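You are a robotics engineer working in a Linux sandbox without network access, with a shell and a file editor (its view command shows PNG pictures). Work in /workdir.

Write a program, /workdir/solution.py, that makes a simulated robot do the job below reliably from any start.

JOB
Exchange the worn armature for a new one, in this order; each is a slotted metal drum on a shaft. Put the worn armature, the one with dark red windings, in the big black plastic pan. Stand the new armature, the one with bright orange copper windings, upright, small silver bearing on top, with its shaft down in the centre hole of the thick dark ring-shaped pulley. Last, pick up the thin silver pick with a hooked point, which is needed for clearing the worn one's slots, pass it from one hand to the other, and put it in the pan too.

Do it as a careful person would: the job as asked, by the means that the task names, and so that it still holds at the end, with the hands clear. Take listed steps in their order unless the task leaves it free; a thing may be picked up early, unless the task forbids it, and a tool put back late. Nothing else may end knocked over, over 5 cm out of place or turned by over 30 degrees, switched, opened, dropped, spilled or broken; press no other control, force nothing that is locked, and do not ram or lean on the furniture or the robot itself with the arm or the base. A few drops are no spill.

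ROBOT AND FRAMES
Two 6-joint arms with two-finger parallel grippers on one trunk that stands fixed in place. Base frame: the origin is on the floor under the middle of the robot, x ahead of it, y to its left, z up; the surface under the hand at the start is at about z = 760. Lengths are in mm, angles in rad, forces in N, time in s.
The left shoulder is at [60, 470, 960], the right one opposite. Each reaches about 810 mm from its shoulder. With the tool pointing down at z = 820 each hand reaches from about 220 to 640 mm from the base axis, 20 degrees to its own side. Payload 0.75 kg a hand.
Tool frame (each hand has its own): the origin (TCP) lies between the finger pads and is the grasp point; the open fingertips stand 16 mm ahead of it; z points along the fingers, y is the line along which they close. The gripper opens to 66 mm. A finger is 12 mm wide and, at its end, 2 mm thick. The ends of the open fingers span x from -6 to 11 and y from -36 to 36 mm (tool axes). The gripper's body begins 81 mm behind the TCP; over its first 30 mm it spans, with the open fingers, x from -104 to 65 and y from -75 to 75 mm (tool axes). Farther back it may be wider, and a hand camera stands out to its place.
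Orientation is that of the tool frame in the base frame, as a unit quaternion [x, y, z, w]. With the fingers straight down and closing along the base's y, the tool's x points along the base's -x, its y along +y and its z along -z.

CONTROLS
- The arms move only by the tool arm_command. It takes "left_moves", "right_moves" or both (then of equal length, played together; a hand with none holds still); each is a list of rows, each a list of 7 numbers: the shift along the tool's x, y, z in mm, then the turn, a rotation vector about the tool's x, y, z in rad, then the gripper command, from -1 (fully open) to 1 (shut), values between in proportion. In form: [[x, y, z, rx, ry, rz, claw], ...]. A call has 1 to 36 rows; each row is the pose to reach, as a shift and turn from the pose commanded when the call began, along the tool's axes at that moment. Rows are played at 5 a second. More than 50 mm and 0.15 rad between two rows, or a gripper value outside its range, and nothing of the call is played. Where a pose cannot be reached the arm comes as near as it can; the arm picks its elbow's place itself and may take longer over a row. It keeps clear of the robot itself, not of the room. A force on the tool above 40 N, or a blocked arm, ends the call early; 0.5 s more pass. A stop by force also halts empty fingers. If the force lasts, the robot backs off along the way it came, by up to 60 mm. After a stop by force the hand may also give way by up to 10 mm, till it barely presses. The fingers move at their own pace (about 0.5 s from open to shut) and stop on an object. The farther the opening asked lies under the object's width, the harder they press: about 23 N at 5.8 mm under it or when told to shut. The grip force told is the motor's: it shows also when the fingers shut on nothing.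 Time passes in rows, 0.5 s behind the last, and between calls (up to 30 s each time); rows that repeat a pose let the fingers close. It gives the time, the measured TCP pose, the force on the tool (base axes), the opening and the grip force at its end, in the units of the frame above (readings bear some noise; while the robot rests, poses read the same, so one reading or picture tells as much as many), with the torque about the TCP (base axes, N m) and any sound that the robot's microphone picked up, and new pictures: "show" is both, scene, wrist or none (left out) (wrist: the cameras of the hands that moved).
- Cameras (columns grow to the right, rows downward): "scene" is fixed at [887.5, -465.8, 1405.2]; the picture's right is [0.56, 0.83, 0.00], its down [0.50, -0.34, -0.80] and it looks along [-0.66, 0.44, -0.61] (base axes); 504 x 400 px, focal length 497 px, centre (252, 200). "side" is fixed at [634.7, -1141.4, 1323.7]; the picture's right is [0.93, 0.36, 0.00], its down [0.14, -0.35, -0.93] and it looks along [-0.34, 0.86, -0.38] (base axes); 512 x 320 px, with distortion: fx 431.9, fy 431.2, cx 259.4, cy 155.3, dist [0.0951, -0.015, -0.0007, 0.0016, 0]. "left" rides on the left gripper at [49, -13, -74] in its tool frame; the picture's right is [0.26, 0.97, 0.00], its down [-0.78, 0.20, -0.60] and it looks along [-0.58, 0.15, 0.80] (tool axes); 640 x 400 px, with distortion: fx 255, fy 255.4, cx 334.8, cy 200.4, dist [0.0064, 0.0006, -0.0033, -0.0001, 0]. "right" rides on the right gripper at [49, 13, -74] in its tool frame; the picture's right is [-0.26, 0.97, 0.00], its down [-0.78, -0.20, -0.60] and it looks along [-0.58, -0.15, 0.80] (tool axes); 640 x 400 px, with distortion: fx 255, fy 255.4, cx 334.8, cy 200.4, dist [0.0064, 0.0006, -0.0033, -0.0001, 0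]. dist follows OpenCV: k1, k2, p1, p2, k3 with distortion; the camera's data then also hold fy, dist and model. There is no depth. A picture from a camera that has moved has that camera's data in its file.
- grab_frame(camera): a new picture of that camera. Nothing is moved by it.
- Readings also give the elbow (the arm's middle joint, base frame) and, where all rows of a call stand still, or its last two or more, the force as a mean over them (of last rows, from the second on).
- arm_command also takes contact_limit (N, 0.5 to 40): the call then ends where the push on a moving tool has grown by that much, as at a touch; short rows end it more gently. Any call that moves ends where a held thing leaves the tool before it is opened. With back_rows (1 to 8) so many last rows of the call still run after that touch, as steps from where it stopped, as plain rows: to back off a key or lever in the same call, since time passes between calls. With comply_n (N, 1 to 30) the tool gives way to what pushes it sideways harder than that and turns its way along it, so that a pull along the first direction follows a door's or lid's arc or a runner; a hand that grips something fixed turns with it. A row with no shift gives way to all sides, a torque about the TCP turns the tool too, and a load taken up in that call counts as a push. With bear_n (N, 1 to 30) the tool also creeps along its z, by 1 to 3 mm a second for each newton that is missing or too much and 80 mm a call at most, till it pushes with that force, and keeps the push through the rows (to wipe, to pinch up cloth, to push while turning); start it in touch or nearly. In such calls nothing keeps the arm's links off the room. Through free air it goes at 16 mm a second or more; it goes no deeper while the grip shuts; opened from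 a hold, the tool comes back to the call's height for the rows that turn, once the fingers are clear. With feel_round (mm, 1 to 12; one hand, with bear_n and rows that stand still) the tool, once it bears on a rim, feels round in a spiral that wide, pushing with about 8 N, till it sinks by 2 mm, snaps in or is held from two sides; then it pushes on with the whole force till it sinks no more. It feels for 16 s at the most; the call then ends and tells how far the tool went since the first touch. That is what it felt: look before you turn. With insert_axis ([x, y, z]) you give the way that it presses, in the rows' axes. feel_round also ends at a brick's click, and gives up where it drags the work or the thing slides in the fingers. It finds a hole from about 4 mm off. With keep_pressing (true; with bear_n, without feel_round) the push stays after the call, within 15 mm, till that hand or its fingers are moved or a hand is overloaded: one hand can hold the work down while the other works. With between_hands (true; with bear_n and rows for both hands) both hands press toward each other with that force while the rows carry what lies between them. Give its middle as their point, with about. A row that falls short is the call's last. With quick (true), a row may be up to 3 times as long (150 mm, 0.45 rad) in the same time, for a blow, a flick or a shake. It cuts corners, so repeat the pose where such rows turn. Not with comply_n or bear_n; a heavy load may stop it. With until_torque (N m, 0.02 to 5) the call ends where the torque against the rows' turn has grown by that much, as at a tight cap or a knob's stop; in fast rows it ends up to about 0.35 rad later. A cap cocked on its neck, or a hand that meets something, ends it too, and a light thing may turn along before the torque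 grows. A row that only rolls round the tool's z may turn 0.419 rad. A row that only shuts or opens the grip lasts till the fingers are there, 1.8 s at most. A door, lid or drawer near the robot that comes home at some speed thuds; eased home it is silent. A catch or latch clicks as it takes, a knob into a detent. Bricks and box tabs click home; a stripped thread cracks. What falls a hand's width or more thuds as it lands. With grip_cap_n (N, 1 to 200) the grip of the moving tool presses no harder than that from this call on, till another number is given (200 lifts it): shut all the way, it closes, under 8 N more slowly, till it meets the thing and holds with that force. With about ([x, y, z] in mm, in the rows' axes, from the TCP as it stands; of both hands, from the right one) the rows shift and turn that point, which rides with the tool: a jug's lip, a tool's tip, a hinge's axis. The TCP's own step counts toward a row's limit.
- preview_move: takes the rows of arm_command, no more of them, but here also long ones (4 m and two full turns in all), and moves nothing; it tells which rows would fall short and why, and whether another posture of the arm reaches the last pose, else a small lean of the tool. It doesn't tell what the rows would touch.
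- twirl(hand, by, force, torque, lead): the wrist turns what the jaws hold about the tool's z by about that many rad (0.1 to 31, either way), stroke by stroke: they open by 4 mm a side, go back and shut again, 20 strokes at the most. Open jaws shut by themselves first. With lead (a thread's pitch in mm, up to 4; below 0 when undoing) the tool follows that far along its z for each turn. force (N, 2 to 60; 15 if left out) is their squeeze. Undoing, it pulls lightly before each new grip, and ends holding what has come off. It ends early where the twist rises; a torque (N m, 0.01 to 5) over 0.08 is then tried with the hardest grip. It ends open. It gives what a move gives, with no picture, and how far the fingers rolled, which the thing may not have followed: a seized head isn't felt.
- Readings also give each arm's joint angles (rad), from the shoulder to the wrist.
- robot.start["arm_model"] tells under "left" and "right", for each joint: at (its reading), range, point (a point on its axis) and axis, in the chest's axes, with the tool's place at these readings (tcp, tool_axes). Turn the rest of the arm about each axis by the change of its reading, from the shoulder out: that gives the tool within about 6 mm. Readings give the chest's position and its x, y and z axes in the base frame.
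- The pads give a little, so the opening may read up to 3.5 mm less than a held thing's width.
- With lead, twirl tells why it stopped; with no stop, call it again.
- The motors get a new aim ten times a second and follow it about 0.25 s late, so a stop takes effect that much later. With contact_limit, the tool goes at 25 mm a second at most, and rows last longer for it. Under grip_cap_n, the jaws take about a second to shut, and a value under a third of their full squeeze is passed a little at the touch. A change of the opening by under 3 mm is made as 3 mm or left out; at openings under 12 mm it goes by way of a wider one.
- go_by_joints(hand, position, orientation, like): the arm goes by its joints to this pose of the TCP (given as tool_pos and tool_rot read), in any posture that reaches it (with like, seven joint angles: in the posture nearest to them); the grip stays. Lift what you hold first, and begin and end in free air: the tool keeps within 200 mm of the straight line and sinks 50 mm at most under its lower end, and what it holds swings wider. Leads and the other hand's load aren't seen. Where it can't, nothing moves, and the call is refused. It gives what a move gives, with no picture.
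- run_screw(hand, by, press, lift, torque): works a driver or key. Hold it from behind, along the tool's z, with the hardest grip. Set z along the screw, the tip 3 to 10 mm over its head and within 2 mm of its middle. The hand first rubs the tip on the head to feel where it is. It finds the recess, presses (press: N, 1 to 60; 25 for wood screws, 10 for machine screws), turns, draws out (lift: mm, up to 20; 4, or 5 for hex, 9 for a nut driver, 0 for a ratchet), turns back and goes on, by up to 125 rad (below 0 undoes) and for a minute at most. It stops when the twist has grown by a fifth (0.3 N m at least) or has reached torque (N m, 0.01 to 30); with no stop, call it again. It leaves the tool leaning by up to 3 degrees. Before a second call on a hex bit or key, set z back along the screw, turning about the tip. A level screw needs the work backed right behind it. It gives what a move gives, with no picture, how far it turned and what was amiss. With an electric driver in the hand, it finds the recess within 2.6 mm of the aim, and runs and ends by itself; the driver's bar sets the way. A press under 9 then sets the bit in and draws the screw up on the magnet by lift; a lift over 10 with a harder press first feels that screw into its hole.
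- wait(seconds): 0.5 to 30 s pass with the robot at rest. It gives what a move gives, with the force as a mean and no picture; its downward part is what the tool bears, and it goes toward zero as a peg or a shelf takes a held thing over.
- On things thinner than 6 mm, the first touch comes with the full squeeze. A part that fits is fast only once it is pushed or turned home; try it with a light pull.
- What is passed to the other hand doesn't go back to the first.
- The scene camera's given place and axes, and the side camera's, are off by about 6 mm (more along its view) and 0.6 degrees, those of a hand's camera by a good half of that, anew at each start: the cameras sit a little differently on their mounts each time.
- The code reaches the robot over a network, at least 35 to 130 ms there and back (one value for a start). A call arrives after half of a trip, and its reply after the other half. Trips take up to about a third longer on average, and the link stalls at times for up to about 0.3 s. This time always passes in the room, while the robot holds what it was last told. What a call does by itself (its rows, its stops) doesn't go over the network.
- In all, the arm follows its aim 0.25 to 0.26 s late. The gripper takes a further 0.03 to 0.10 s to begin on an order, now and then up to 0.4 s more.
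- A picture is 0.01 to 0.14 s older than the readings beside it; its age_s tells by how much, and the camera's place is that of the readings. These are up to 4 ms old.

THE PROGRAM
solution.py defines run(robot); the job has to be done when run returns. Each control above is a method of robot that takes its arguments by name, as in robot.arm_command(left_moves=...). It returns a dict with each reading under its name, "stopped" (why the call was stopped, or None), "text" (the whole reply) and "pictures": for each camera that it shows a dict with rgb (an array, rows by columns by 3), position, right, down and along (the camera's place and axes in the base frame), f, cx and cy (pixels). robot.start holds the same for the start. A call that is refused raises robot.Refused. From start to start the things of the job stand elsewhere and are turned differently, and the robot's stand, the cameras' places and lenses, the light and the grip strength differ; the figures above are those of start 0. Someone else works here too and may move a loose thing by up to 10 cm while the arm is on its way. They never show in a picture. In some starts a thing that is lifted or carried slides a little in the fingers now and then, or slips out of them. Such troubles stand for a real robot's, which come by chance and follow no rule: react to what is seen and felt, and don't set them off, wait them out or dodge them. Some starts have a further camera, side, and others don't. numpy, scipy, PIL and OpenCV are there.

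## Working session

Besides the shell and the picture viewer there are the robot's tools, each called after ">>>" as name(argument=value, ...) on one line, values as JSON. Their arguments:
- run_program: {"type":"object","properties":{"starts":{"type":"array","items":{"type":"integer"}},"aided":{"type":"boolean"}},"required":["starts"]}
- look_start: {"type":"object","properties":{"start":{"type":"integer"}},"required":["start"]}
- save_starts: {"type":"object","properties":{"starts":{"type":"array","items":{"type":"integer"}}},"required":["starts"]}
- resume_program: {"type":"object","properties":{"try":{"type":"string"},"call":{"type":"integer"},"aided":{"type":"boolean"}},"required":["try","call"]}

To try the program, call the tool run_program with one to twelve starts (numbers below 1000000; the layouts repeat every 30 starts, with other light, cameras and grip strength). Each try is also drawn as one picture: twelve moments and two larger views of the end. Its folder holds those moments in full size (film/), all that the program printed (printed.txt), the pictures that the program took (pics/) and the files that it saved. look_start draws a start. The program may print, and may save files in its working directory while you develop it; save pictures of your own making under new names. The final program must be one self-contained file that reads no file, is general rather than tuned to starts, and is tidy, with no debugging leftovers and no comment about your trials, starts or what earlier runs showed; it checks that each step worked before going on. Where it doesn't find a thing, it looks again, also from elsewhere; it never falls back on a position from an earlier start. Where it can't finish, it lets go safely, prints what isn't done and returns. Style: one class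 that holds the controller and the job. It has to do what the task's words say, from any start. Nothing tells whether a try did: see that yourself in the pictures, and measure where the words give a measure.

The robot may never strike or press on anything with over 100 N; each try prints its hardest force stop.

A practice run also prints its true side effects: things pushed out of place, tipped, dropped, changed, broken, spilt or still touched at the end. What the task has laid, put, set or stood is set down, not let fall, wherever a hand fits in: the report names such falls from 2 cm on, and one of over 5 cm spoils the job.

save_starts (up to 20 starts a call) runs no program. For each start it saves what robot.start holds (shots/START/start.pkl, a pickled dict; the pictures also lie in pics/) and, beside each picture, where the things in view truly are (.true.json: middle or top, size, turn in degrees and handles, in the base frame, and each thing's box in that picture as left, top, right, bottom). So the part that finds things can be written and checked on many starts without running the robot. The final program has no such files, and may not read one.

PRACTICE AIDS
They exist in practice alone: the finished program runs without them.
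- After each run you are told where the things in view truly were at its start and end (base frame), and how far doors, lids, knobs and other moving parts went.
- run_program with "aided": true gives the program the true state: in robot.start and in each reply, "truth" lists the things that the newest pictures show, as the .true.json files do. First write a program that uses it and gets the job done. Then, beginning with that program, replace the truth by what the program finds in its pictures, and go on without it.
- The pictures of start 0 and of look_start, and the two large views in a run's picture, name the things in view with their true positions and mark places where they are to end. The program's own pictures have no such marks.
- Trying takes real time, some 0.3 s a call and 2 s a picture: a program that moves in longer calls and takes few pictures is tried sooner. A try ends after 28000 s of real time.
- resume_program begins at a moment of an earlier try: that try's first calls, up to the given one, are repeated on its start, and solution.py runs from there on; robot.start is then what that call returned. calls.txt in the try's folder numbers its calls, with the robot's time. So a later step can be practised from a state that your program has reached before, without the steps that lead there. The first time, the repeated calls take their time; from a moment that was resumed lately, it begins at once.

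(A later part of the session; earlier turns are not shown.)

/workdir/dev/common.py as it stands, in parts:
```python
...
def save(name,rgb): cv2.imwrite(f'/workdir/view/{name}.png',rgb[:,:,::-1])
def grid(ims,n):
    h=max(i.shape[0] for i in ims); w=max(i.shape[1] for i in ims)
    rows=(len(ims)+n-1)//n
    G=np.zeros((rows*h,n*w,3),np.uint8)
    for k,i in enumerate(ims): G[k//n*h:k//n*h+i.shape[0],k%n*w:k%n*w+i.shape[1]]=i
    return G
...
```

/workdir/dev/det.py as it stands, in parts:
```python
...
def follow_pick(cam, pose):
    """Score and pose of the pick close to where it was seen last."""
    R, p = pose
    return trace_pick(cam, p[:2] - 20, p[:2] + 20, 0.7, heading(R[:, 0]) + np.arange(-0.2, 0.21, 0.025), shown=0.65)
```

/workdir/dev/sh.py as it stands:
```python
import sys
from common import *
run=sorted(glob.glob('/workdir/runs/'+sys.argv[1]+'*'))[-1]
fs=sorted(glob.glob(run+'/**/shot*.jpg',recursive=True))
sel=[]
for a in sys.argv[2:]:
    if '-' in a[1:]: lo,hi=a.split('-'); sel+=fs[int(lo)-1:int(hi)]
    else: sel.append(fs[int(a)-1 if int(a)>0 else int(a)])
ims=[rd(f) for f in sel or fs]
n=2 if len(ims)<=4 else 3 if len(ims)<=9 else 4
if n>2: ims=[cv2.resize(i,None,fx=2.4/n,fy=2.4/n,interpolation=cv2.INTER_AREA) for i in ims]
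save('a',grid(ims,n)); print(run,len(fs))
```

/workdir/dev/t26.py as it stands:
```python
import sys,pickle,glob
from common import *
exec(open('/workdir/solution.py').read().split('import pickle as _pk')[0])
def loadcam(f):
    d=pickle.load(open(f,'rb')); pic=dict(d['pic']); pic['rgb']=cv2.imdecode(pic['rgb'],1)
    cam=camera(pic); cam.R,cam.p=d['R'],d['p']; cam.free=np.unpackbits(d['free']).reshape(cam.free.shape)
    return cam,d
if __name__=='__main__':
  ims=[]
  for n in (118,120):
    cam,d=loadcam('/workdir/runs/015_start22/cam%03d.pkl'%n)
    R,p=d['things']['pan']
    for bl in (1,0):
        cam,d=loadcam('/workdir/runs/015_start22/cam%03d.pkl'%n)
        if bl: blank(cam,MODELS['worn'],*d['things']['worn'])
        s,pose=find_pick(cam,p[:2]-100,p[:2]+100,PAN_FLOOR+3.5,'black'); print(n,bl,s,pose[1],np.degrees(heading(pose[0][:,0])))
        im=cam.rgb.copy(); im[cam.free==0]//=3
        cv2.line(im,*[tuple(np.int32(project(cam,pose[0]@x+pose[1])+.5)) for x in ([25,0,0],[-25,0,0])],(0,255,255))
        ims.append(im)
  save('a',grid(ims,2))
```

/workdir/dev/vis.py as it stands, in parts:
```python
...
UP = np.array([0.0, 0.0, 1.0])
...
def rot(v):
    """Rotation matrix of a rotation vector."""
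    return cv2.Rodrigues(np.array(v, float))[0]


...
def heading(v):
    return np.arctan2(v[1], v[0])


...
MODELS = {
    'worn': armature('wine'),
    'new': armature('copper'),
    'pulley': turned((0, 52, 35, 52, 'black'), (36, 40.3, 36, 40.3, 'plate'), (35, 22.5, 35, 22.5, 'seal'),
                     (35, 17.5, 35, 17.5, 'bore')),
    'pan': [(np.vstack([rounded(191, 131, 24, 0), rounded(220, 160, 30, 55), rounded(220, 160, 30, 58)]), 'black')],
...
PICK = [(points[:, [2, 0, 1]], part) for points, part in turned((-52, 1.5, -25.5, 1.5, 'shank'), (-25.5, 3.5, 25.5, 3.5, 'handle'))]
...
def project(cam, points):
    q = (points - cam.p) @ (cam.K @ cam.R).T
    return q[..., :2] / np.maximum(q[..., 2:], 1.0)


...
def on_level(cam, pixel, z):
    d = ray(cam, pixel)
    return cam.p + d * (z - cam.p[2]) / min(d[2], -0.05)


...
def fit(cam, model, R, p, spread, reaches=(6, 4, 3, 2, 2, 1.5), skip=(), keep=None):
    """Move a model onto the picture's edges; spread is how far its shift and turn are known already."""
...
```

>>> run_program(starts=[18,20,21,23,26,31], aided=true)

```text
start 18: the program ran to its end; ended at 546 s after 275 calls; force stops 0; side effects: pulley was pushed out of place; picture: runs/016_start18/film.png
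truly, at the start (base frame, mm): armature middle [355.0, -118.0, 815.0], turned -46.0 degrees; drain pan middle [351.0, -369.0, 789.0], turned -59.0 degrees; new armature middle [344.0, 191.0, 815.0], turned -70.0 degrees; pulley bore top [420.0, 0.0, 763.0], turned -90.0 degrees; hook pick middle [302.0, 59.0, 764.0], turned 134.0 degrees; new armature bearing middle [344.0, 191.0, 859.0], turned to -0.0 degrees (shut 0.0, open 360.0); armature bearing middle [355.0, -118.0, 859.0], turned to -0.0 degrees (shut 0.0, open 360.0); scorched slot wedge middle [321.0, -112.0, 829.0], turned -46.0 degrees; scorched slot wedge middle [340.0, -87.0, 829.0], turned -46.0 degrees; slot wedge middle [325.0, -102.0, 814.0], turned -46.0 degrees; pulley middle [420.0, 0.0, 778.0], turned -90.0 degrees; slot wedge middle [331.0, -93.0, 814.0], turned -46.0 degrees; pulley bearing middle [420.0, 0.0, 781.0], turned to -0.0 degrees (shut 0.0, open 360.0); slot wedge middle [350.0, -84.0, 814.0], turned -46.0 degrees; slot wedge middle [361.0, -84.0, 814.0], turned -46.0 degrees; compressor shaft middle [576.0, 154.0, 878.0], turned to -0.0 degrees (shut 0.0, open 360.0)
truly, at the end (base frame, mm): armature middle [327.0, -348.0, 801.0], turned -11.0 degrees; drain pan middle [351.0, -369.0, 789.0], turned -59.0 degrees; new armature middle [373.0, 41.0, 818.0], turned -173.0 degrees; pulley bore top [373.0, 43.0, 763.0], turned -97.0 degrees; hook pick middle [388.0, -375.0, 768.0], turned -90.0 degrees; slot wedge middle [324.0, -370.0, 828.0], turned -11.0 degrees; slot wedge middle [335.0, -369.0, 828.0], turned -11.0 degrees; slot wedge middle [314.0, -369.0, 825.0], turned -11.0 degrees; slot wedge middle [305.0, -366.0, 820.0], turned -11.0 degrees; scorched slot wedge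 middle [292.0, -344.0, 813.0], turned -11.0 degrees; armature bearing middle [323.0, -313.0, 827.0], turned to 12.5 degrees (shut 0.0, open 360.0); scorched slot wedge middle [300.0, -326.0, 790.0], turned -11.0 degrees; compressor shaft middle [576.0, 154.0, 878.0], turned to -0.0 degrees (shut 0.0, open 360.0); screwdriver middle [670.0, -251.0, 778.0], turned 17.0 degrees; new armature bearing middle [373.0, 41.0, 862.0], turned to -19.7 degrees (shut 0.0, open 360.0); compressor middle [580.0, 161.0, 820.0], turned -90.0 degrees
truly, parts that move: new armature bearing turns from 0 (shut) to 360 (open) degrees: -0 at the start, -19.7 to 0.1 on the way, -19.7 at the end; armature bearing turns from 0 (shut) to 360 (open) degrees: -0 at the start, -0 to 12.5 on the way, 12.5 at the end; pulley bearing turns from 0 (shut) to 360 (open) degrees: -0 at the start, -0 to -0 on the way, -0 at the end; compressor shaft turns from 0 (shut) to 360 (open) degrees: -0 at the start, -0 to -0 on the way, -0 at the end; long nose pliers handle turns from 0 (shut) to 32 (open) degrees: 0 at the start, 0 to 0 on the way, 0 at the end; puller tip slides from -50 (shut) to 20 (open) mm: -0 at the start, -0 to -0 on the way, -0 at the end
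Done.

start 20: the program ran to its end; ended at 409 s after 222 calls; force stops 1, the hardest at 40 N; side effects: none; picture: runs/016_start20/film.png
truly, at the start (base frame, mm): armature middle [437.0, -227.0, 815.0], turned -2.0 degrees; drain pan middle [342.0, -442.0, 789.0], turned 111.0 degrees; new armature middle [415.0, 152.0, 815.0], turned -37.0 degrees; pulley bore top [420.0, -100.0, 763.0], turned -90.0 degrees; hook pick middle [262.0, -28.0, 764.0], turned 162.0 degrees; new armature bearing middle [415.0, 152.0, 859.0], turned to -0.0 degrees (shut 0.0, open 360.0); armature bearing middle [437.0, -227.0, 859.0], turned to -0.0 degrees (shut 0.0, open 360.0); scorched slot wedge middle [408.0, -246.0, 829.0], turned -2.0 degrees; scorched slot wedge middle [405.0, -215.0, 829.0], turned -2.0 degrees; compressor shaft middle [576.0, 54.0, 878.0], turned to -0.0 degrees (shut 0.0, open 360.0); slot wedge middle [410.0, -206.0, 814.0], turned -2.0 degrees; slot wedge middle [418.0, -198.0, 814.0], turned -2.0 degrees; pulley middle [420.0, -100.0, 778.0], turned -90.0 degrees; slot wedge middle [427.0, -194.0, 814.0], turned -2.0 degrees; pulley bearing middle [420.0, -100.0, 781.0], turned to -0.0 degrees (shut 0.0, open 360.0); slot wedge middle [438.0, -193.0, 814.0], turned -2.0 degrees
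truly, at the end (base frame, mm): armature middle [326.0, -425.0, 801.0], turned 32.0 degrees; drain pan middle [342.0, -442.0, 789.0], turned 111.0 degrees; new armature middle [423.0, -100.0, 818.0], turned -160.0 degrees; pulley bore top [420.0, -100.0, 763.0], turned -90.0 degrees; hook pick middle [353.0, -506.0, 772.0], turned -136.0 degrees; scorched slot wedge middle [328.0, -435.0, 836.0], turned 32.0 degrees; scorched slot wedge middle [301.0, -421.0, 829.0], turned 32.0 degrees; slot wedge middle [314.0, -443.0, 828.0], turned 32.0 degrees; armature bearing middle [336.0, -391.0, 827.0], turned to 0.0 degrees (shut 0.0, open 360.0); slot wedge middle [305.0, -438.0, 825.0], turned 32.0 degrees; new armature bearing middle [423.0, -100.0, 862.0], turned to -0.2 degrees (shut 0.0, open 360.0); screwdriver middle [670.0, -351.0, 778.0], turned 17.0 degrees; pulley middle [420.0, -100.0, 778.0], turned -90.0 degrees; wire scrap middle [545.0, -166.0, 766.0], turned -82.0 degrees; extension bar middle [614.0, -206.0, 770.0], turned -164.0 degrees; long nose pliers handle middle [682.0, -378.0, 770.0], turned to 0.0 degrees (shut 0.0, open 32.0)
truly, parts that move: new armature bearing turns from 0 (shut) to 360 (open) degrees: -0 at the start, -0.2 to -0 on the way, -0.2 at the end; armature bearing turns from 0 (shut) to 360 (open) degrees: -0 at the start, -0 to -0 on the way, 0 at the end; compressor shaft turns from 0 (shut) to 360 (open) degrees: -0 at the start, -0 to -0 on the way, -0 at the end; pulley bearing turns from 0 (shut) to 360 (open) degrees: -0 at the start, -0 to -0 on the way, 0 at the end; long nose pliers handle turns from 0 (shut) to 32 (open) degrees: 0 at the start, 0 to 0 on the way, 0 at the end; puller tip slides from -50 (shut) to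 20 (open) mm: -0 at the start, -0 to -0 on the way, -0 at the end
Done.

start 21: the program ran to its end; ended at 575 s after 331 calls; force stops 8, the hardest at 40 N; side effects: pulley was pushed out of place; picture: runs/016_start21/film.png
truly, at the start (base frame, mm): armature middle [481.0, -170.0, 815.0], turned -82.0 degrees; drain pan middle [380.0, -351.0, 789.0], turned -16.0 degrees; new armature middle [373.0, 116.0, 815.0], turned 61.0 degrees; pulley bore top [470.0, -50.0, 763.0], turned -90.0 degrees; hook pick middle [315.0, -105.0, 764.0], turned -77.0 degrees; new armature bearing middle [373.0, 116.0, 859.0], turned to -0.0 degrees (shut 0.0, open 360.0); pulley middle [470.0, -50.0, 778.0], turned -90.0 degrees; pulley bearing middle [470.0, -50.0, 781.0], turned to -0.0 degrees (shut 0.0, open 360.0); scorched slot wedge middle [457.0, -145.0, 829.0], turned -82.0 degrees; armature bearing middle [481.0, -170.0, 859.0], turned to -0.0 degrees (shut 0.0, open 360.0); slot wedge middle [451.0, -154.0, 814.0], turned -82.0 degrees; compressor shaft middle [626.0, 104.0, 878.0], turned to -0.0 degrees (shut 0.0, open 360.0); slot wedge middle [475.0, -204.0, 814.0], turned -82.0 degrees; slot wedge middle [465.0, -200.0, 814.0], turned -82.0 degrees; slot wedge middle [456.0, -194.0, 814.0], turned -82.0 degrees; slot wedge middle [450.0, -185.0, 814.0], turned -82.0 degrees
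truly, at the end (base frame, mm): armature middle [359.0, -353.0, 801.0], turned -85.0 degrees; drain pan middle [380.0, -351.0, 789.0], turned -16.0 degrees; new armature middle [401.0, -65.0, 818.0], turned 53.0 degrees; pulley bore top [399.0, -62.0, 763.0], turned -92.0 degrees; hook pick middle [288.0, 45.0, 767.0], turned 16.0 degrees; slot wedge middle [348.0, -374.0, 825.0], turned -85.0 degrees; slot wedge middle [342.0, -366.0, 828.0], turned -85.0 degrees; slot wedge middle [338.0, -356.0, 828.0], turned -85.0 degrees; slot wedge middle [336.0, -345.0, 825.0], turned -85.0 degrees; armature bearing middle [392.0, -339.0, 827.0], turned to 5.4 degrees (shut 0.0, open 360.0); scorched slot wedge middle [354.0, -318.0, 813.0], turned -85.0 degrees; scorched slot wedge middle [374.0, -321.0, 790.0], turned -85.0 degrees; new armature bearing middle [401.0, -65.0, 862.0], turned to 0.3 degrees (shut 0.0, open 360.0); pulley middle [399.0, -62.0, 778.0], turned -92.0 degrees; screwdriver middle [720.0, -301.0, 778.0], turned 17.0 degrees; pulley bearing middle [399.0, -62.0, 781.0], turned to -0.0 degrees (shut 0.0, open 360.0)
truly, parts that move: new armature bearing turns from 0 (shut) to 360 (open) degrees: -0 at the start, -0 to 0.3 on the way, 0.3 at the end; pulley bearing turns from 0 (shut) to 360 (open) degrees: -0 at the start, -0 to -0 on the way, -0 at the end; armature bearing turns from 0 (shut) to 360 (open) degrees: -0 at the start, -0 to 5.4 on the way, 5.4 at the end; compressor shaft turns from 0 (shut) to 360 (open) degrees: -0 at the start, -0 to -0 on the way, -0 at the end; long nose pliers handle turns from 0 (shut) to 32 (open) degrees: 0 at the start, 0 to 0 on the way, 0 at the end; puller tip slides from -50 (shut) to 20 (open) mm: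 -0 at the start, -0 to -0 on the way, -0 at the end
Stopped: it did not work in eight attempts. Not done: passing the pick from hand to hand and putting it in the pan.

start 23: the program ran to its end; ended at 473 s after 278 calls; force stops 1, the hardest at 40 N; side effects: none; picture: runs/016_start23/film.png
truly, at the start (base frame, mm): armature middle [483.0, -107.0, 815.0], turned -8.0 degrees; drain pan middle [445.0, -319.0, 789.0], turned -74.0 degrees; new armature middle [359.0, 193.0, 815.0], turned -82.0 degrees; pulley bore top [470.0, 50.0, 763.0], turned -90.0 degrees; hook pick middle [295.0, -71.0, 764.0], turned -101.0 degrees; new armature bearing middle [359.0, 193.0, 859.0], turned to 0.0 degrees (shut 0.0, open 360.0); armature bearing middle [483.0, -107.0, 859.0], turned to -0.0 degrees (shut 0.0, open 360.0); scorched slot wedge middle [452.0, -123.0, 829.0], turned -8.0 degrees; slot wedge middle [468.0, -138.0, 814.0], turned -8.0 degrees; slot wedge middle [459.0, -132.0, 814.0], turned -8.0 degrees; scorched slot wedge middle [452.0, -92.0, 829.0], turned -8.0 degrees; pulley middle [470.0, 50.0, 778.0], turned -90.0 degrees; pulley bearing middle [470.0, 50.0, 781.0], turned to -0.0 degrees (shut 0.0, open 360.0); compressor shaft middle [626.0, 204.0, 878.0], turned to -0.0 degrees (shut 0.0, open 360.0); socket wrench middle [584.0, 100.0, 768.0], turned 4.0 degrees; screwdriver middle [720.0, -201.0, 778.0], turned 17.0 degrees
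truly, at the end (base frame, mm): armature middle [431.0, -286.0, 801.0], turned 7.0 degrees; drain pan middle [445.0, -319.0, 789.0], turned -74.0 degrees; new armature middle [472.0, 52.0, 818.0], turned -114.0 degrees; hook pick middle [412.0, -31.0, 764.0], turned 94.0 degrees; slot wedge middle [421.0, -305.0, 828.0], turned 7.0 degrees; scorched slot wedge middle [414.0, -290.0, 834.0], turned 7.0 degrees; slot wedge middle [404.0, -296.0, 820.0], turned 7.0 degrees; scorched slot wedge middle [398.0, -272.0, 813.0], turned 7.0 degrees; armature bearing middle [437.0, -250.0, 827.0], turned to 10.3 degrees (shut 0.0, open 360.0); compressor shaft middle [626.0, 204.0, 878.0], turned to -0.0 degrees (shut 0.0, open 360.0); compressor middle [630.0, 211.0, 820.0], turned -90.0 degrees; new armature bearing middle [472.0, 52.0, 862.0], turned to 0.0 degrees (shut 0.0, open 360.0)
truly, parts that move: new armature bearing turns from 0 (shut) to 360 (open) degrees: 0 at the start, 0 to 0 on the way, 0 at the end; armature bearing turns from 0 (shut) to 360 (open) degrees: -0 at the start, -0 to 10.3 on the way, 10.3 at the end; pulley bearing turns from 0 (shut) to 360 (open) degrees: -0 at the start, -22 to -0 on the way, -22 at the end; compressor shaft turns from 0 (shut) to 360 (open) degrees: -0 at the start, -0 to -0 on the way, -0 at the end; long nose pliers handle turns from 0 (shut) to 32 (open) degrees: 0 at the start, 0 to 0 on the way, 0 at the end
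Stopped: it did not work in eight attempts. Not done: passing the pick from hand to hand and putting it in the pan.

start 26: the program ran to its end; ended at 297 s after 155 calls; force stops 2, the hardest at 40 N; side effects: none; picture: runs/016_start26/film.png
truly, at the start (base frame, mm): armature middle [482.0, -172.0, 815.0], turned 161.0 degrees; drain pan middle [385.0, -441.0, 789.0], turned -111.0 degrees; new armature middle [373.0, 55.0, 815.0], turned -4.0 degrees; pulley bore top [470.0, -50.0, 763.0], turned -90.0 degrees; hook pick middle [362.0, -105.0, 764.0], turned -75.0 degrees; new armature bearing middle [373.0, 55.0, 859.0], turned to -0.0 degrees (shut 0.0, open 360.0); pulley middle [470.0, -50.0, 778.0], turned -90.0 degrees; armature bearing middle [482.0, -172.0, 859.0], turned to -0.0 degrees (shut 0.0, open 360.0); pulley bearing middle [470.0, -50.0, 781.0], turned to -0.0 degrees (shut 0.0, open 360.0); slot wedge middle [471.0, -205.0, 814.0], turned 161.0 degrees; slot wedge middle [481.0, -207.0, 814.0], turned 161.0 degrees; slot wedge middle [461.0, -200.0, 814.0], turned 161.0 degrees; scorched slot wedge middle [509.0, -193.0, 829.0], turned 161.0 degrees; scorched slot wedge middle [515.0, -162.0, 829.0], turned 161.0 degrees; socket wrench middle [584.0, 0.0, 768.0], turned 4.0 degrees; screwdriver middle [720.0, -301.0, 778.0], turned 17.0 degrees
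truly, at the end (base frame, mm): armature middle [390.0, -407.0, 801.0], turned 156.0 degrees; drain pan middle [385.0, -441.0, 789.0], turned -111.0 degrees; new armature middle [473.0, -51.0, 818.0], turned 67.0 degrees; slot wedge middle [372.0, -420.0, 828.0], turned 156.0 degrees; slot wedge middle [366.0, -411.0, 825.0], turned 156.0 degrees; slot wedge middle [362.0, -403.0, 820.0], turned 156.0 degrees; armature bearing middle [414.0, -380.0, 827.0], turned to 5.9 degrees (shut 0.0, open 360.0); screwdriver middle [720.0, -301.0, 778.0], turned 17.0 degrees; new armature bearing middle [473.0, -51.0, 862.0], turned to 0.0 degrees (shut 0.0, open 360.0)
truly, parts that move: new armature bearing turns from 0 (shut) to 360 (open) degrees: -0 at the start, -0 to -0 on the way, 0 at the end; armature bearing turns from 0 (shut) to 360 (open) degrees: -0 at the start, -0 to 5.9 on the way, 5.9 at the end; pulley bearing turns from 0 (shut) to 360 (open) degrees: -0 at the start, -0 to -0 on the way, -0 at the end; long nose pliers handle turns from 0 (shut) to 32 (open) degrees: 0 at the start, 0 to 0 on the way, 0 at the end; compressor shaft turns from 0 (shut) to 360 (open) degrees: -0 at the start, -0 to -0 on the way, -0 at the end
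Stopped: the pick was not found. Not done: passing the pick from hand to hand and putting it in the pan.

start 31: the program ran to its end; ended at 376 s after 209 calls; force stops 0; side effects: none; picture: runs/016_start31/film.png
truly, at the start (base frame, mm): armature middle [423.0, -33.0, 815.0], turned 0.0 degrees; drain pan middle [287.0, -233.0, 789.0], turned -100.0 degrees; new armature middle [357.0, 238.0, 815.0], turned -99.0 degrees; pulley bore top [420.0, 100.0, 763.0], turned -90.0 degrees; hook pick middle [295.0, -32.0, 764.0], turned -128.0 degrees; new armature bearing middle [357.0, 238.0, 859.0], turned to -0.0 degrees (shut 0.0, open 360.0); armature bearing middle [423.0, -33.0, 859.0], turned to -0.0 degrees (shut 0.0, open 360.0); scorched slot wedge middle [395.0, -53.0, 829.0], turned 0.0 degrees; scorched slot wedge middle [390.0, -22.0, 829.0], turned 0.0 degrees; slot wedge middle [395.0, -13.0, 814.0], turned 0.0 degrees; pulley middle [420.0, 100.0, 778.0], turned -90.0 degrees; pulley bearing middle [420.0, 100.0, 781.0], turned to -0.0 degrees (shut 0.0, open 360.0); compressor shaft middle [576.0, 254.0, 878.0], turned to -0.0 degrees (shut 0.0, open 360.0); socket wrench middle [534.0, 150.0, 768.0], turned 4.0 degrees; wire scrap middle [545.0, 34.0, 766.0], turned -82.0 degrees; compressor middle [580.0, 261.0, 820.0], turned -90.0 degrees
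truly, at the end (base frame, mm): armature middle [288.0, -186.0, 801.0], turned -20.0 degrees; drain pan middle [287.0, -233.0, 789.0], turned -100.0 degrees; new armature middle [422.0, 100.0, 818.0], turned -106.0 degrees; hook pick middle [277.0, -270.0, 768.0], turned -4.0 degrees; armature bearing middle [310.0, -158.0, 827.0], turned to 0.1 degrees (shut 0.0, open 360.0); compressor shaft middle [576.0, 254.0, 878.0], turned to -0.0 degrees (shut 0.0, open 360.0); compressor middle [580.0, 261.0, 820.0], turned -90.0 degrees; new armature bearing middle [422.0, 100.0, 862.0], turned to 0.0 degrees (shut 0.0, open 360.0); pulley middle [420.0, 100.0, 778.0], turned -90.0 degrees; pulley bearing middle [420.0, 100.0, 781.0], turned to 0.0 degrees (shut 0.0, open 360.0); socket wrench middle [534.0, 150.0, 768.0], turned 4.0 degrees
truly, parts that move: new armature bearing turns from 0 (shut) to 360 (open) degrees: -0 at the start, -0 to -0 on the way, 0 at the end; armature bearing turns from 0 (shut) to 360 (open) degrees: -0 at the start, -0 to 0.1 on the way, 0.1 at the end; pulley bearing turns from 0 (shut) to 360 (open) degrees: -0 at the start, -0 to -0 on the way, 0 at the end; compressor shaft turns from 0 (shut) to 360 (open) degrees: -0 at the start, -0 to -0 on the way, -0 at the end; puller tip slides from -50 (shut) to 20 (open) mm: -0 at the start, -0 to -0 on the way, -0 at the end
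Done.
```

```bash
cd /workdir/runs; f(){ sed 's/ off \[.*//; s/  */ /g' $1/trace.txt | grep -v "move .* err.*[0-9] $" | grep -v ">> carry\|<< carry True\|>> touch_down\|>> let_go" | cut -c1-170; }; f 016_start21 | sed -n '/EVENT left/,$p' | head -75
```

```text
[267 t452] EVENT left loses pick
[268 t454] grip l [20 20] F [-2 3 2] gap 19.80 0.00 
[269 t455] grip l [0 0] F [-1 3 1] gap 0.00 16.90 
[270 t455] OFFER#62 [0. 0. 0.] [0. 0. 0.] s0.14 False
[277 t464] grip r [18 9 0 0] F [ 0 2 -7] gap 0.00 16.10 
[279 t466] grip r [ 3 30 30] F [ 0 -4 1] gap 28.60 0.00 
[281 t473] << pass_pick False
[281 t473] >> bin_pick
[281 t473] >> locate left pick
[284 t486] spot#63 l pick True [287.4 -67.6 763.5] tilt 0 az -40 (0.57) true [262 -55 767] tilt 135 yaw -40.0
[284 t486] >> take_pick left
[286 t489] spot#64 l pick True [285.9 -67. 763.5] tilt 0 az -39 (f0.67) true [262 -55 767] tilt 135 yaw -40.0
[291 t494] spot#65 l pick True [287.2 -67.1 763.5] tilt 0 az -39 (f0.59) true [262 -55 767] tilt 135 yaw -40.0
[298 t503] grip l [9 0 0] F [0 4 0] gap 7.70 21.10 
[299 t505] << take_pick True
[299 t505] >> pass_pick left right
[307 t525] OFFER#66 [5. 0.1 1.4] [ 0. -2.2 -0. ] s0.63 True
[315 t535] grip r [18 9 0 0] F [6 8 0] gap 7.90 19.40 
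[317 t538] grip l [10 26 26] F [ 0 0 -1] gap 26.00 0.10 
[319 t546] << pass_pick True
[319 t546] EVENT right loses pick
[321 t548] grip r [20 20] F [10 16 -2] gap 19.80 0.00 
[322 t550] grip r [0 0] F [ 7 11 -4] gap 0.00 17.10 
[322 t550] >> bring_over right pan
[324 t559] << carry False
[326 t563] spot#67 r worn False [ 371.5 -357.4 800.9] tilt 52 az 22 (-) true [ 359 -353 801] tilt 53 yaw -85.0
[328 t566] spot#68 r worn True [ 368.5 -352.9 801.2] tilt 53 az 23 (s0.59 w0.82) true [ 359 -353 801] tilt 53 yaw -85.0
[330 t571] spot#69 r worn True [ 368.5 -353.2 800.4] tilt 54 az 21 (s0.51 w0.76) (s0.51 w0.77) (-) true [ 359 -353 801] tilt 53 yaw -85.0
[330 t571] pick_binned#70 False (s0.51 w0.76) (s0.51 w0.77) (-) (0.00) true [288 45 767] tilt 135 yaw 16.0
```

```bash
cd /workdir/runs; f(){ sed 's/ off \[.*//; s/  */ /g' $1/trace.txt | grep -v "move .* err.*[0-9] $" | grep -v ">> carry\|<< carry True\|>> touch_down\|>> let_go" | cut -c1-150; }; f 016_start21 | sed -n '/>> bin_pick/,/EVENT left/p' | head -42; echo; grep -n STOP 016_start2{0,1,3,6}/trace.txt | sed 's/  */ /g' | cut -c1-230
```

```text
[124 t246] >> bin_pick
[124 t246] >> locate left pick
[126 t248] spot#39 l pick True [ 322.7 -126.3 763.5] tilt 0 az -75 (0.65) true [ 315 -105 764] tilt 0 yaw -77.0
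[126 t248] >> take_pick left
[128 t251] spot#40 l pick True [ 322.6 -129.2 763.5] tilt 0 az -78 (f0.51) true [ 315 -105 764] tilt 0 yaw -77.0
[133 t257] spot#41 l pick True [ 324.6 -132.1 763.5] tilt 0 az -70 (f0.42) true [ 315 -105 764] tilt 0 yaw -77.0
[140 t266] grip l [9 0 0] F [ 3 -7 -2] gap 0.00 15.90 
[142 t268] grip l [ 3 26 26] F [ 1 -2 0] gap 26.00 0.10 
[143 t270] << take_pick False
[143 t270] >> bin_pick
[143 t270] >> locate left pick
[145 t274] spot#42 l pick True [ 326. -124.8 763.5] tilt 0 az -70 (0.58) true [ 316 -104 764] tilt 0 yaw -70.0
[145 t274] >> take_pick left
[147 t278] spot#43 l pick True [ 328. -127. 763.5] tilt 0 az -64 (f0.52) true [ 316 -104 764] tilt 0 yaw -70.0
[152 t283] spot#44 l pick True [ 328.6 -128.5 763.5] tilt 0 az -60 (f0.36) true [ 316 -104 764] tilt 0 yaw -70.0
[159 t292] grip l [9 0 0] F [-4 14 -1] gap 0.00 16.40 
[161 t295] grip l [ 3 26 26] F [-3 7 -1] gap 26.00 0.00 
[162 t297] << take_pick False
[162 t297] >> bin_pick
[162 t297] >> locate left pick
[164 t300] spot#45 l pick True [ 332.2 -122.7 763.5] tilt 0 az -64 (0.54) true [ 319 -102 764] tilt 0 yaw -63.0
[164 t300] >> take_pick left
[166 t303] spot#46 l pick True [ 333.5 -125.6 763.5] tilt 0 az -63 (f0.51) true [ 319 -102 764] tilt 0 yaw -63.0
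[171 t309] spot#47 l pick True [ 334.8 -126.4 763.5] tilt 0 az -57 (f0.39) true [ 319 -102 764] tilt 0 yaw -63.0
[178 t318] grip l [9 0 0] F [-5 15 -1] gap 0.00 16.50 
[180 t320] grip l [ 3 26 26] F [-2 5 0] gap 26.20 0.10 
[181 t322] << take_pick False
[181 t322] >> bin_pick
[181 t322] >> locate left pick
[183 t325] spot#48 l pick True [ 337.1 -120.1 763.5] tilt 0 az -55 (0.50) true [ 320 -101 764] tilt 0 yaw -56.0
[183 t325] >> take_pick left
[185 t328] spot#49 l pick True [ 337.7 -121.6 763.5] tilt 0 az -55 (f0.56) true [ 320 -101 764] tilt 0 yaw -56.0
[190 t333] spot#50 l pick True [ 338.3 -123.8 763.5] tilt 0 az -49 (f0.44) true [ 320 -101 764] tilt 0 yaw -56.0
[197 t342] grip l [9 0 0] F [-2 9 -1] gap 0.00 16.00 
[199 t345] grip l [ 3 26 26] F [-2 7 -1] gap 26.00 0.00 
[200 t347] << take_pick False
[200 t347] >> bin_pick
[200 t347] >> locate left pick
[202 t349] spot#51 l pick False [ 338.3 -123.8 763.5] tilt 0 az -49 (0.46) (0.46) true [ 320 -101 764] tilt 0 yaw -56.0
[202 t349] >> overview pick
[205 t354] spot#52 l pick True [315.9 -90.8 763.5] tilt 0 az 126 (0.56) true [ 320 -101 764] tilt 0 yaw -56.0
[205 t354] >> take_pick left

016_start20/trace.txt:134:[84 t142] move l [427 -87 923] err [-1. 1.6 -0.9] 14.4 F [-1 3 -2] gap 26.20 bend 0.84 STOP stopped in row 26 (left hand): the force on the tool passed its limit at 40 N (the readings are from after the s
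016_start21/trace.txt:151:[96 t203] move l [475 90 950] err [ -4.5 -119.6 -51.1] 1.2 F [-16 17 -5] gap 26.20 bend 1.00 STOP stopped in row 5 (left hand): the force on the tool passed its limit at 40 N (the readings are from after 
016_start21/trace.txt:152:[97 t204] move l [475 90 950] err [ -5.5 -115.4 -56.8] 1.9 F [-12 13 -3] gap 26.20 bend 1.02 STOP stopped in row 5 (left hand): the force on the tool passed its limit at 40 N (the readings are from after 
016_start21/trace.txt:153:[98 t206] move l [475 90 950] err [ -6.1 -112.6 -58.5] 2.7 F [-11 11 -4] gap 26.20 bend 1.02 STOP stopped in row 5 (left hand): the force on the tool passed its limit at 40 N (the readings are from after 
016_start21/trace.txt:158:[101 t208] move l [478 86 950] err [ -12.2 -104.8 -63.2] 1.6 F [-15 16 -5] gap 26.20 bend 1.03 STOP stopped in row 5 (left hand): the force on the tool passed its limit at 40 N (the readings are from afte
016_start21/trace.txt:159:[102 t210] move l [478 86 950] err [ -12.4 -104.5 -59.9] 1.9 F [-1 1 0] gap 26.20 bend 1.02 STOP stopped in row 7 (left hand): the force on the tool passed its limit at 40 N (the readings are from after t
016_start21/trace.txt:160:[103 t211] move l [478 86 950] err [ -13.6 -100.7 -60. ] 2.8 F [-11 12 -5] gap 26.20 bend 1.03 STOP stopped in row 5 (left hand): the force on the tool passed its limit at 40 N (the readings are from afte
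016_start21/trace.txt:164:[105 t213] move l [255 -62 950] err [206.3 48.8 -52.3] 2.0 F [-10 8 -3] gap 26.20 bend 0.99 STOP stopped in row 7 (left hand): the force on the tool passed its limit at 40 N (the readings are from after t
016_start21/trace.txt:165:[106 t215] move l [255 -62 950] err [202.9 51. -48.6] 3.9 F [-8 7 -4] gap 26.20 bend 0.97 STOP stopped in row 7 (left hand): the force on the tool passed its limit at 40 N (the readings are from after the
016_start23/trace.txt:40:[29 t54] move r [ 426 -266 952] err [ 48.7 183.4 -1. ] 36.1 F [7 6 3] gap 0.00 bend 0.98 STOP stopped in row 5 (right hand): the held thing left the tool; the commanded pose is now the measured one
016_start23/trace.txt:336:[253 t430] move l [413 -57 775] err [2.4 2.2 6.2] 0.8 F [-3 5 0] gap 17.50 bend 0.87 STOP stopped in row 4 (left hand): the force on the tool passed its limit at 40 N (the readings are from after the stop
016_start26/trace.txt:105:[66 t114] move l [445 -42 911] err [17.6 5.4 -8.7] 1.8 F [-13 15 -5] gap 26.40 bend 0.99 STOP stopped in row 3 (left hand): the force on the tool passed its limit at 40 N (the readings are from after the 
016_start26/trace.txt:107:[68 t116] move l [445 -42 907] err [ 9.4 2.3 -7.6] 1.2 F [-6 5 -1] gap 26.40 bend 1.03 STOP stopped in row 4 (left hand): the force on the tool passed its limit at 40 N (the readings are from after the st
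```

```bash
cd /workdir/runs; sed 's/  */ /g' 016_start21/trace.txt | sed -n '/^\[124 t246\] >> bin_pick/,/^\[161 /p' | cut -c1-190; cd ../dev; python sh.py 016_start21 40 41 43 44
```

```text
[124 t246] >> bin_pick
[124 t246] >> locate left pick
[125 t248] move l [275 -75 925] err [ 3. -1.7 9.5] 1.1 F [ 1 -5 7] gap 60.10 bend 0.99 
[126 t248] spot#39 l pick True [ 322.7 -126.3 763.5] tilt 0 az -75 (0.65) true [ 315 -105 764] tilt 0 yaw -77.0 off [ 1.4 -0.2 -0. -1.6 1. 2. ]
[126 t248] >> take_pick left
[127 t251] move l [300 -93 843] err [ 0.9 -0.5 5.9] 0.9 F [ 1 -5 5] gap 26.20 bend 1.20 
[128 t251] spot#40 l pick True [ 322.6 -129.2 763.5] tilt 0 az -78 (f0.51) true [ 315 -105 764] tilt 0 yaw -77.0 off [ 1.4 -0.2 -0. -1.6 1. 2. ]
[129 t254] move l [ 315 -124 798] err [ 3.1 -1.2 1.3] 0.3 F [-9 22 4] gap 26.20 bend 0.99 
[130 t254] move l [ 315 -124 798] err [ 4.4 -3.8 10.2] 1.2 F [ 10 -25 -7] gap 26.20 bend 0.98 
[131 t256] move l [ 315 -124 798] err [ 1.5 -2.1 6.3] 0.8 F [ 2 -5 4] gap 26.20 bend 1.00 
[132 t257] move l [ 315 -124 798] err [-0.8 0.4 -0.7] 0.5 F [ 1 -2 4] gap 26.20 bend 1.00 
[133 t257] spot#41 l pick True [ 324.6 -132.1 763.5] tilt 0 az -70 (f0.42) true [ 315 -105 764] tilt 0 yaw -77.0 off [ 1.4 -0.2 -0. -1.6 1. 2. ]
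[133 t257] >> touch_down left
[134 t259] move l [ 325 -139 786] err [ 4.2 -2.5 5.1] 0.4 F [-8 24 6] gap 26.20 bend 0.82 
[135 t260] move l [ 325 -139 786] err [ 1.7 -3.8 5.5] 1.0 F [ 11 -28 -8] gap 26.20 bend 0.83 
[136 t261] move l [ 325 -139 786] err [ 2.2 -4.1 6.7] 1.1 F [ 8 -24 -8] gap 26.20 bend 0.84 
[137 t262] move l [ 325 -139 786] err [ 2.5 -0. 4.6] 0.4 F [ 1 -6 4] gap 26.20 bend 0.84 
[138 t264] move l [ 325 -139 775] err [2.7 0.4 4.7] 0.7 F [-6 18 9] gap 16.90 bend 0.84 
[140 t266] grip l [9 0 0] F [ 3 -7 -2] gap 0.00 15.90 
[140 t266] >> let_go left
[142 t268] grip l [ 3 26 26] F [ 1 -2 0] gap 26.00 0.10 
[143 t270] move l [ 314 -117 845] err [ 3.9 -2.5 7. ] 1.1 F [ 8 -25 -5] gap 26.00 bend 1.02 
[143 t270] << take_pick False
[143 t270] >> bin_pick
[143 t270] >> locate left pick
[144 t274] move l [265 -82 925] err [ 3.2 -1.9 8.9] 1.2 F [ 0 -4 7] gap 60.10 bend 1.02 
[145 t274] spot#42 l pick True [ 326. -124.8 763.5] tilt 0 az -70 (0.58) true [ 316 -104 764] tilt 0 yaw -70.0 off [ 1.4 -0.2 -0. -1.6 1. 2. ]
[145 t274] >> take_pick left
[146 t278] move l [301 -94 843] err [ 3.2 -0.9 7.1] 0.9 F [ 1 -5 6] gap 26.00 bend 1.17 
[147 t278] spot#43 l pick True [ 328. -127. 763.5] tilt 0 az -64 (f0.52) true [ 316 -104 764] tilt 0 yaw -70.0 off [ 1.4 -0.2 -0. -1.6 1. 2. ]
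[148 t280] move l [ 320 -123 798] err [ 5. -1.2 4.4] 0.7 F [-7 23 3] gap 26.00 bend 0.94 
[149 t281] move l [ 320 -123 798] err [ 1.4 -3. 5.2] 0.7 F [ 3 -7 -10] gap 26.00 bend 0.94 
[150 t282] move l [ 320 -123 798] err [ 2. -2.9 5.4] 0.8 F [ 2 -5 5] gap 26.00 bend 0.94 
[151 t283] move l [ 320 -123 798] err [ 1.6 -2.6 4.3] 0.5 F [-1 -1 3] gap 26.00 bend 0.94 
[152 t283] spot#44 l pick True [ 328.6 -128.5 763.5] tilt 0 az -60 (f0.36) true [ 316 -104 764] tilt 0 yaw -70.0 off [ 1.4 -0.2 -0. -1.6 1. 2. ]
[152 t283] >> touch_down left
[153 t285] move l [ 330 -136 786] err [ 5.1 -2.2 7.6] 0.9 F [-8 25 5] gap 26.00 bend 0.79 
[154 t286] move l [ 330 -136 786] err [ 2.4 -3.8 6.8] 0.9 F [ 1 -5 4] gap 26.00 bend 0.79 
[155 t287] move l [ 330 -136 786] err [ 0.5 -3.3 3.7] 0.6 F [0 1 4] gap 26.00 bend 0.80 
[156 t288] move l [ 330 -136 786] err [ 2.2 -2. 4.3] 0.6 F [ 5 -16 -7] gap 26.00 bend 0.80 
[157 t290] move l [ 330 -136 775] err [ 3.4 -1.2 4.9] 0.8 F [0 2 6] gap 16.90 bend 0.80 
[159 t292] grip l [9 0 0] F [-4 14 -1] gap 0.00 16.40 
[159 t292] >> let_go left
[161 t295] grip l [ 3 26 26] F [-3 7 -1] gap 26.00 0.00 
/workdir/runs/016_start21 70
```

View /workdir/view/a.png

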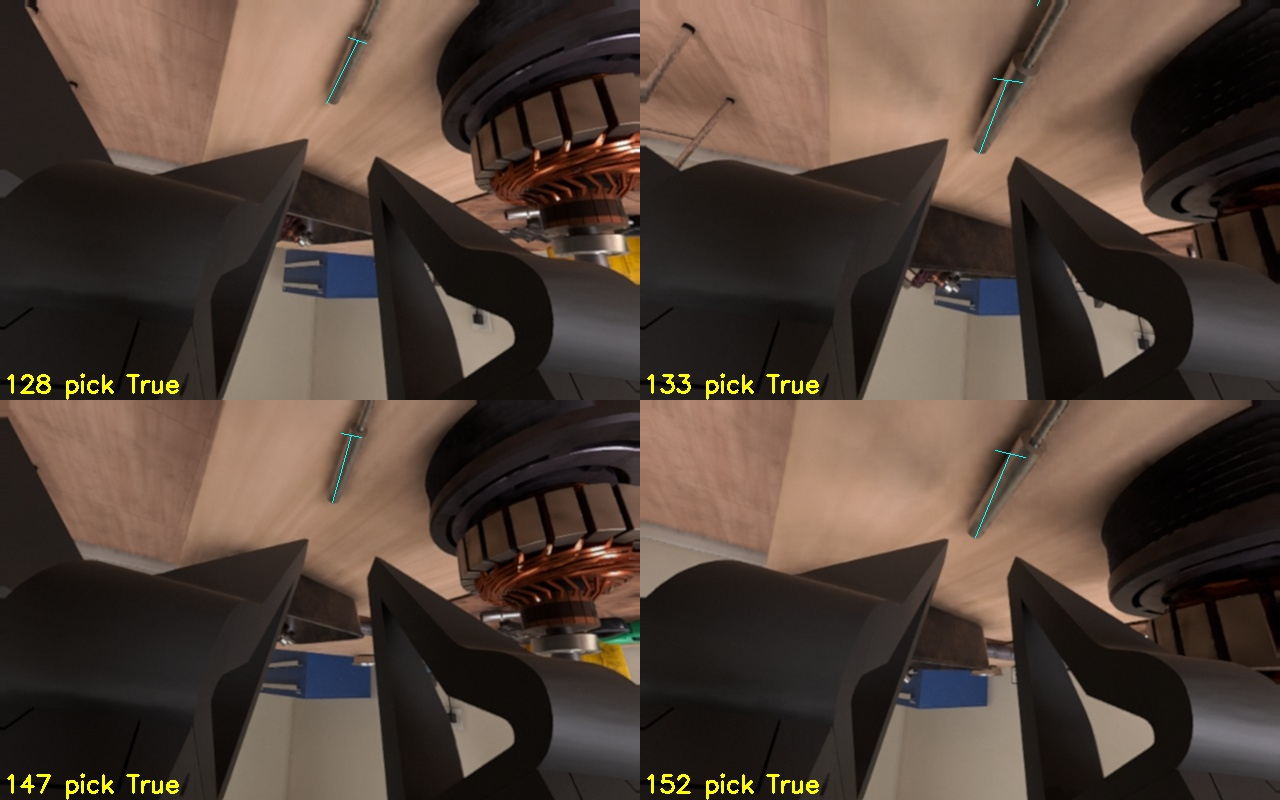

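```bash
cd /workdir/dev; cat > t30.py <<'E'
from t26 import *
np.set_printoptions(precision=1,suppress=True,linewidth=180)
ims=[]
for n in (126,128,133,145,147,152):
    cam,d=loadcam('/workdir/runs/016_start21/cam%03d.pkl'%n)
    R,p=d['things']['pick'] if n not in (126,) else d['things'].get('pick',(None,None))
    t=d['truth']['hook pick']; R=rot(UP*np.radians(t['yaw'])); p=np.array(t['centre'])+19*R[:,0]
    s,(R,p)=follow_pick(cam,(R,p+[5,-5,0]))
    best=None
    for dz in range(-12,16,2):
        for al in range(-8,9,4):
            q=on_level(cam,project(cam,p+al*R[:,0]),763.5+dz)
            f=fit(cam,PICK,R,q,(3,3,2,0.02,0.02,0.1),(4,2,1.5,1.5))
            if best is None or f.support>best.support: best=f
    # other things
    out=''
    for nm in ('pulley','new'):
        f=fit(cam,MODELS[nm],*d['things'][nm],(20,20,12,0.1,0.1,0.15),(10,8,6,4,3,2,2,1.5)); out+=' %s z%.1f s%.2f n%d'%(nm,f.p[2],f.support,len(f.found))
    print(n,'cam',cam.p,'flat',p,'3d',best.p,'s%.2f'%best.support,len(best.found),'yaw %.0f'%np.degrees(heading(best.R[:,0])),t['yaw'],out)
    c=np.int32(project(cam,best.p)); K=4
    im=cv2.resize(cam.rgb,None,fx=K,fy=K,interpolation=cv2.INTER_CUBIC)
    for x in project(cam,best.found[:,:3]): cv2.circle(im,tuple(np.int32((x+.5)*K)),1,(0,255,255),-1)
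    y0=max(c[1]*K-300,0); ims.append(im[y0:y0+520,c[0]*K-130:c[0]*K+130])
save('a',grid(ims,6))
E
python t30.py; sed -n '/^left None/p' ../runs/016_start21/lags.txt | awk '{printf "%s q %.2f %.2f %.2f %.2f %.2f lag %.0f %.0f %.0f %.0f %.0f %.0f\n",$3,$4,$5,$6,$7,$8,$10,$11,$12,$13,$14,$15}' | awk '$5<1.05' | head -24
```

```text
126 cam [227.3 -23.6 981.1] flat [ 322.1 -125.8  763.5] 3d [ 327.3 -126.4  756.2] s0.58 78 yaw -76 -77.0  pulley z758.2 s0.52 n394 new z762.2 s0.60 n243
128 cam [257.7 -24.8 878.9] flat [ 322.8 -129.3  763.5] 3d [ 329.9 -139.1  750.7] s0.48 95 yaw -77 -77.0  pulley z762.2 s0.41 n488 new z764.2 s0.47 n433
133 cam [275.5 -52.5 829. ] flat [ 324.9 -132.1  763.5] 3d [ 317.  -115.7  770.5] s0.30 139 yaw -71 -77.0  pulley z762.6 s0.47 n135 new z754.8 s0.45 n95
145 cam [201.  -45.7 972.8] flat [ 326.  -124.2  763.5] 3d [ 316.1 -116.5  775.3] s0.49 79 yaw -69 -70.0  pulley z757.7 s0.52 n341 new z763.0 s0.59 n164
147 cam [255.2 -29.5 880.3] flat [ 328.1 -127.   763.5] 3d [ 324.7 -121.1  766.4] s0.36 90 yaw -64 -70.0  pulley z762.9 s0.42 n499 new z764.5 s0.50 n405
152 cam [267.1 -65.2 832.8] flat [ 328.8 -129.1  763.5] 3d [ 318.8 -116.9  773.7] s0.27 138 yaw -63 -70.0  pulley z758.0 s0.38 n363 new z762.4 s0.39 n177
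1 q -0.84 0.60 0.97 -0.06 1.38 lag -3 21 -20 2 9 -1
1 q -1.07 0.59 1.03 0.24 1.32 lag -1 -24 7 2 -6 -2
1 q -1.14 0.72 0.94 0.24 1.11 lag 4 -29 3 -11 -2 8
1 q -1.25 0.79 0.99 0.14 0.95 lag -2 15 19 -10 -10 6
1 q -1.20 1.08 0.99 0.11 0.45 lag 1 12 6 -19 -4 12
1 q -1.20 1.07 0.98 0.11 0.45 lag -4 -34 25 -23 -14 15
1 q -1.20 1.07 1.00 0.11 0.44 lag -4 14 23 -19 -11 14
1 q -1.20 1.08 1.00 0.10 0.45 lag -3 12 23 -15 -6 5
1 q -1.22 1.18 0.82 0.26 0.53 lag -7 7 19 -0 -15 -8
1 q -1.22 1.17 0.83 0.28 0.52 lag -4 -43 35 -20 -19 15
1 q -1.22 1.17 0.84 0.26 0.51 lag -1 -40 30 -13 -12 9
1 q -1.22 1.17 0.84 0.27 0.52 lag -3 10 27 -7 -9 1
1 q -1.22 1.19 0.84 0.28 0.51 lag -3 14 30 -21 -29 12
1 q -1.24 0.97 1.03 0.37 0.52 lag -3 -39 30 -16 -16 10
1 q -1.33 0.79 1.02 0.39 0.91 lag -2 15 14 -11 -4 4
1 q -1.24 1.10 0.94 0.41 0.53 lag -5 13 7 -10 -6 -2
1 q -1.24 1.10 0.94 0.40 0.52 lag -6 -39 21 -4 -12 -1
1 q -1.24 1.10 0.94 0.42 0.52 lag -5 7 32 -13 -16 10
1 q -1.24 1.10 0.94 0.40 0.52 lag 0 8 31 -12 -19 4
1 q -1.24 1.19 0.79 0.45 0.60 lag -4 9 12 -10 -10 3
1 q -1.24 1.19 0.80 0.44 0.59 lag -4 9 30 -13 -15 6
1 q -1.25 1.19 0.80 0.44 0.59 lag -4 7 33 -10 -16 1
1 q -1.24 1.19 0.80 0.45 0.59 lag -0 -41 28 -5 -15 -1
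1 q -1.24 1.21 0.80 0.47 0.57 lag -3 9 25 -13 -16 3
```

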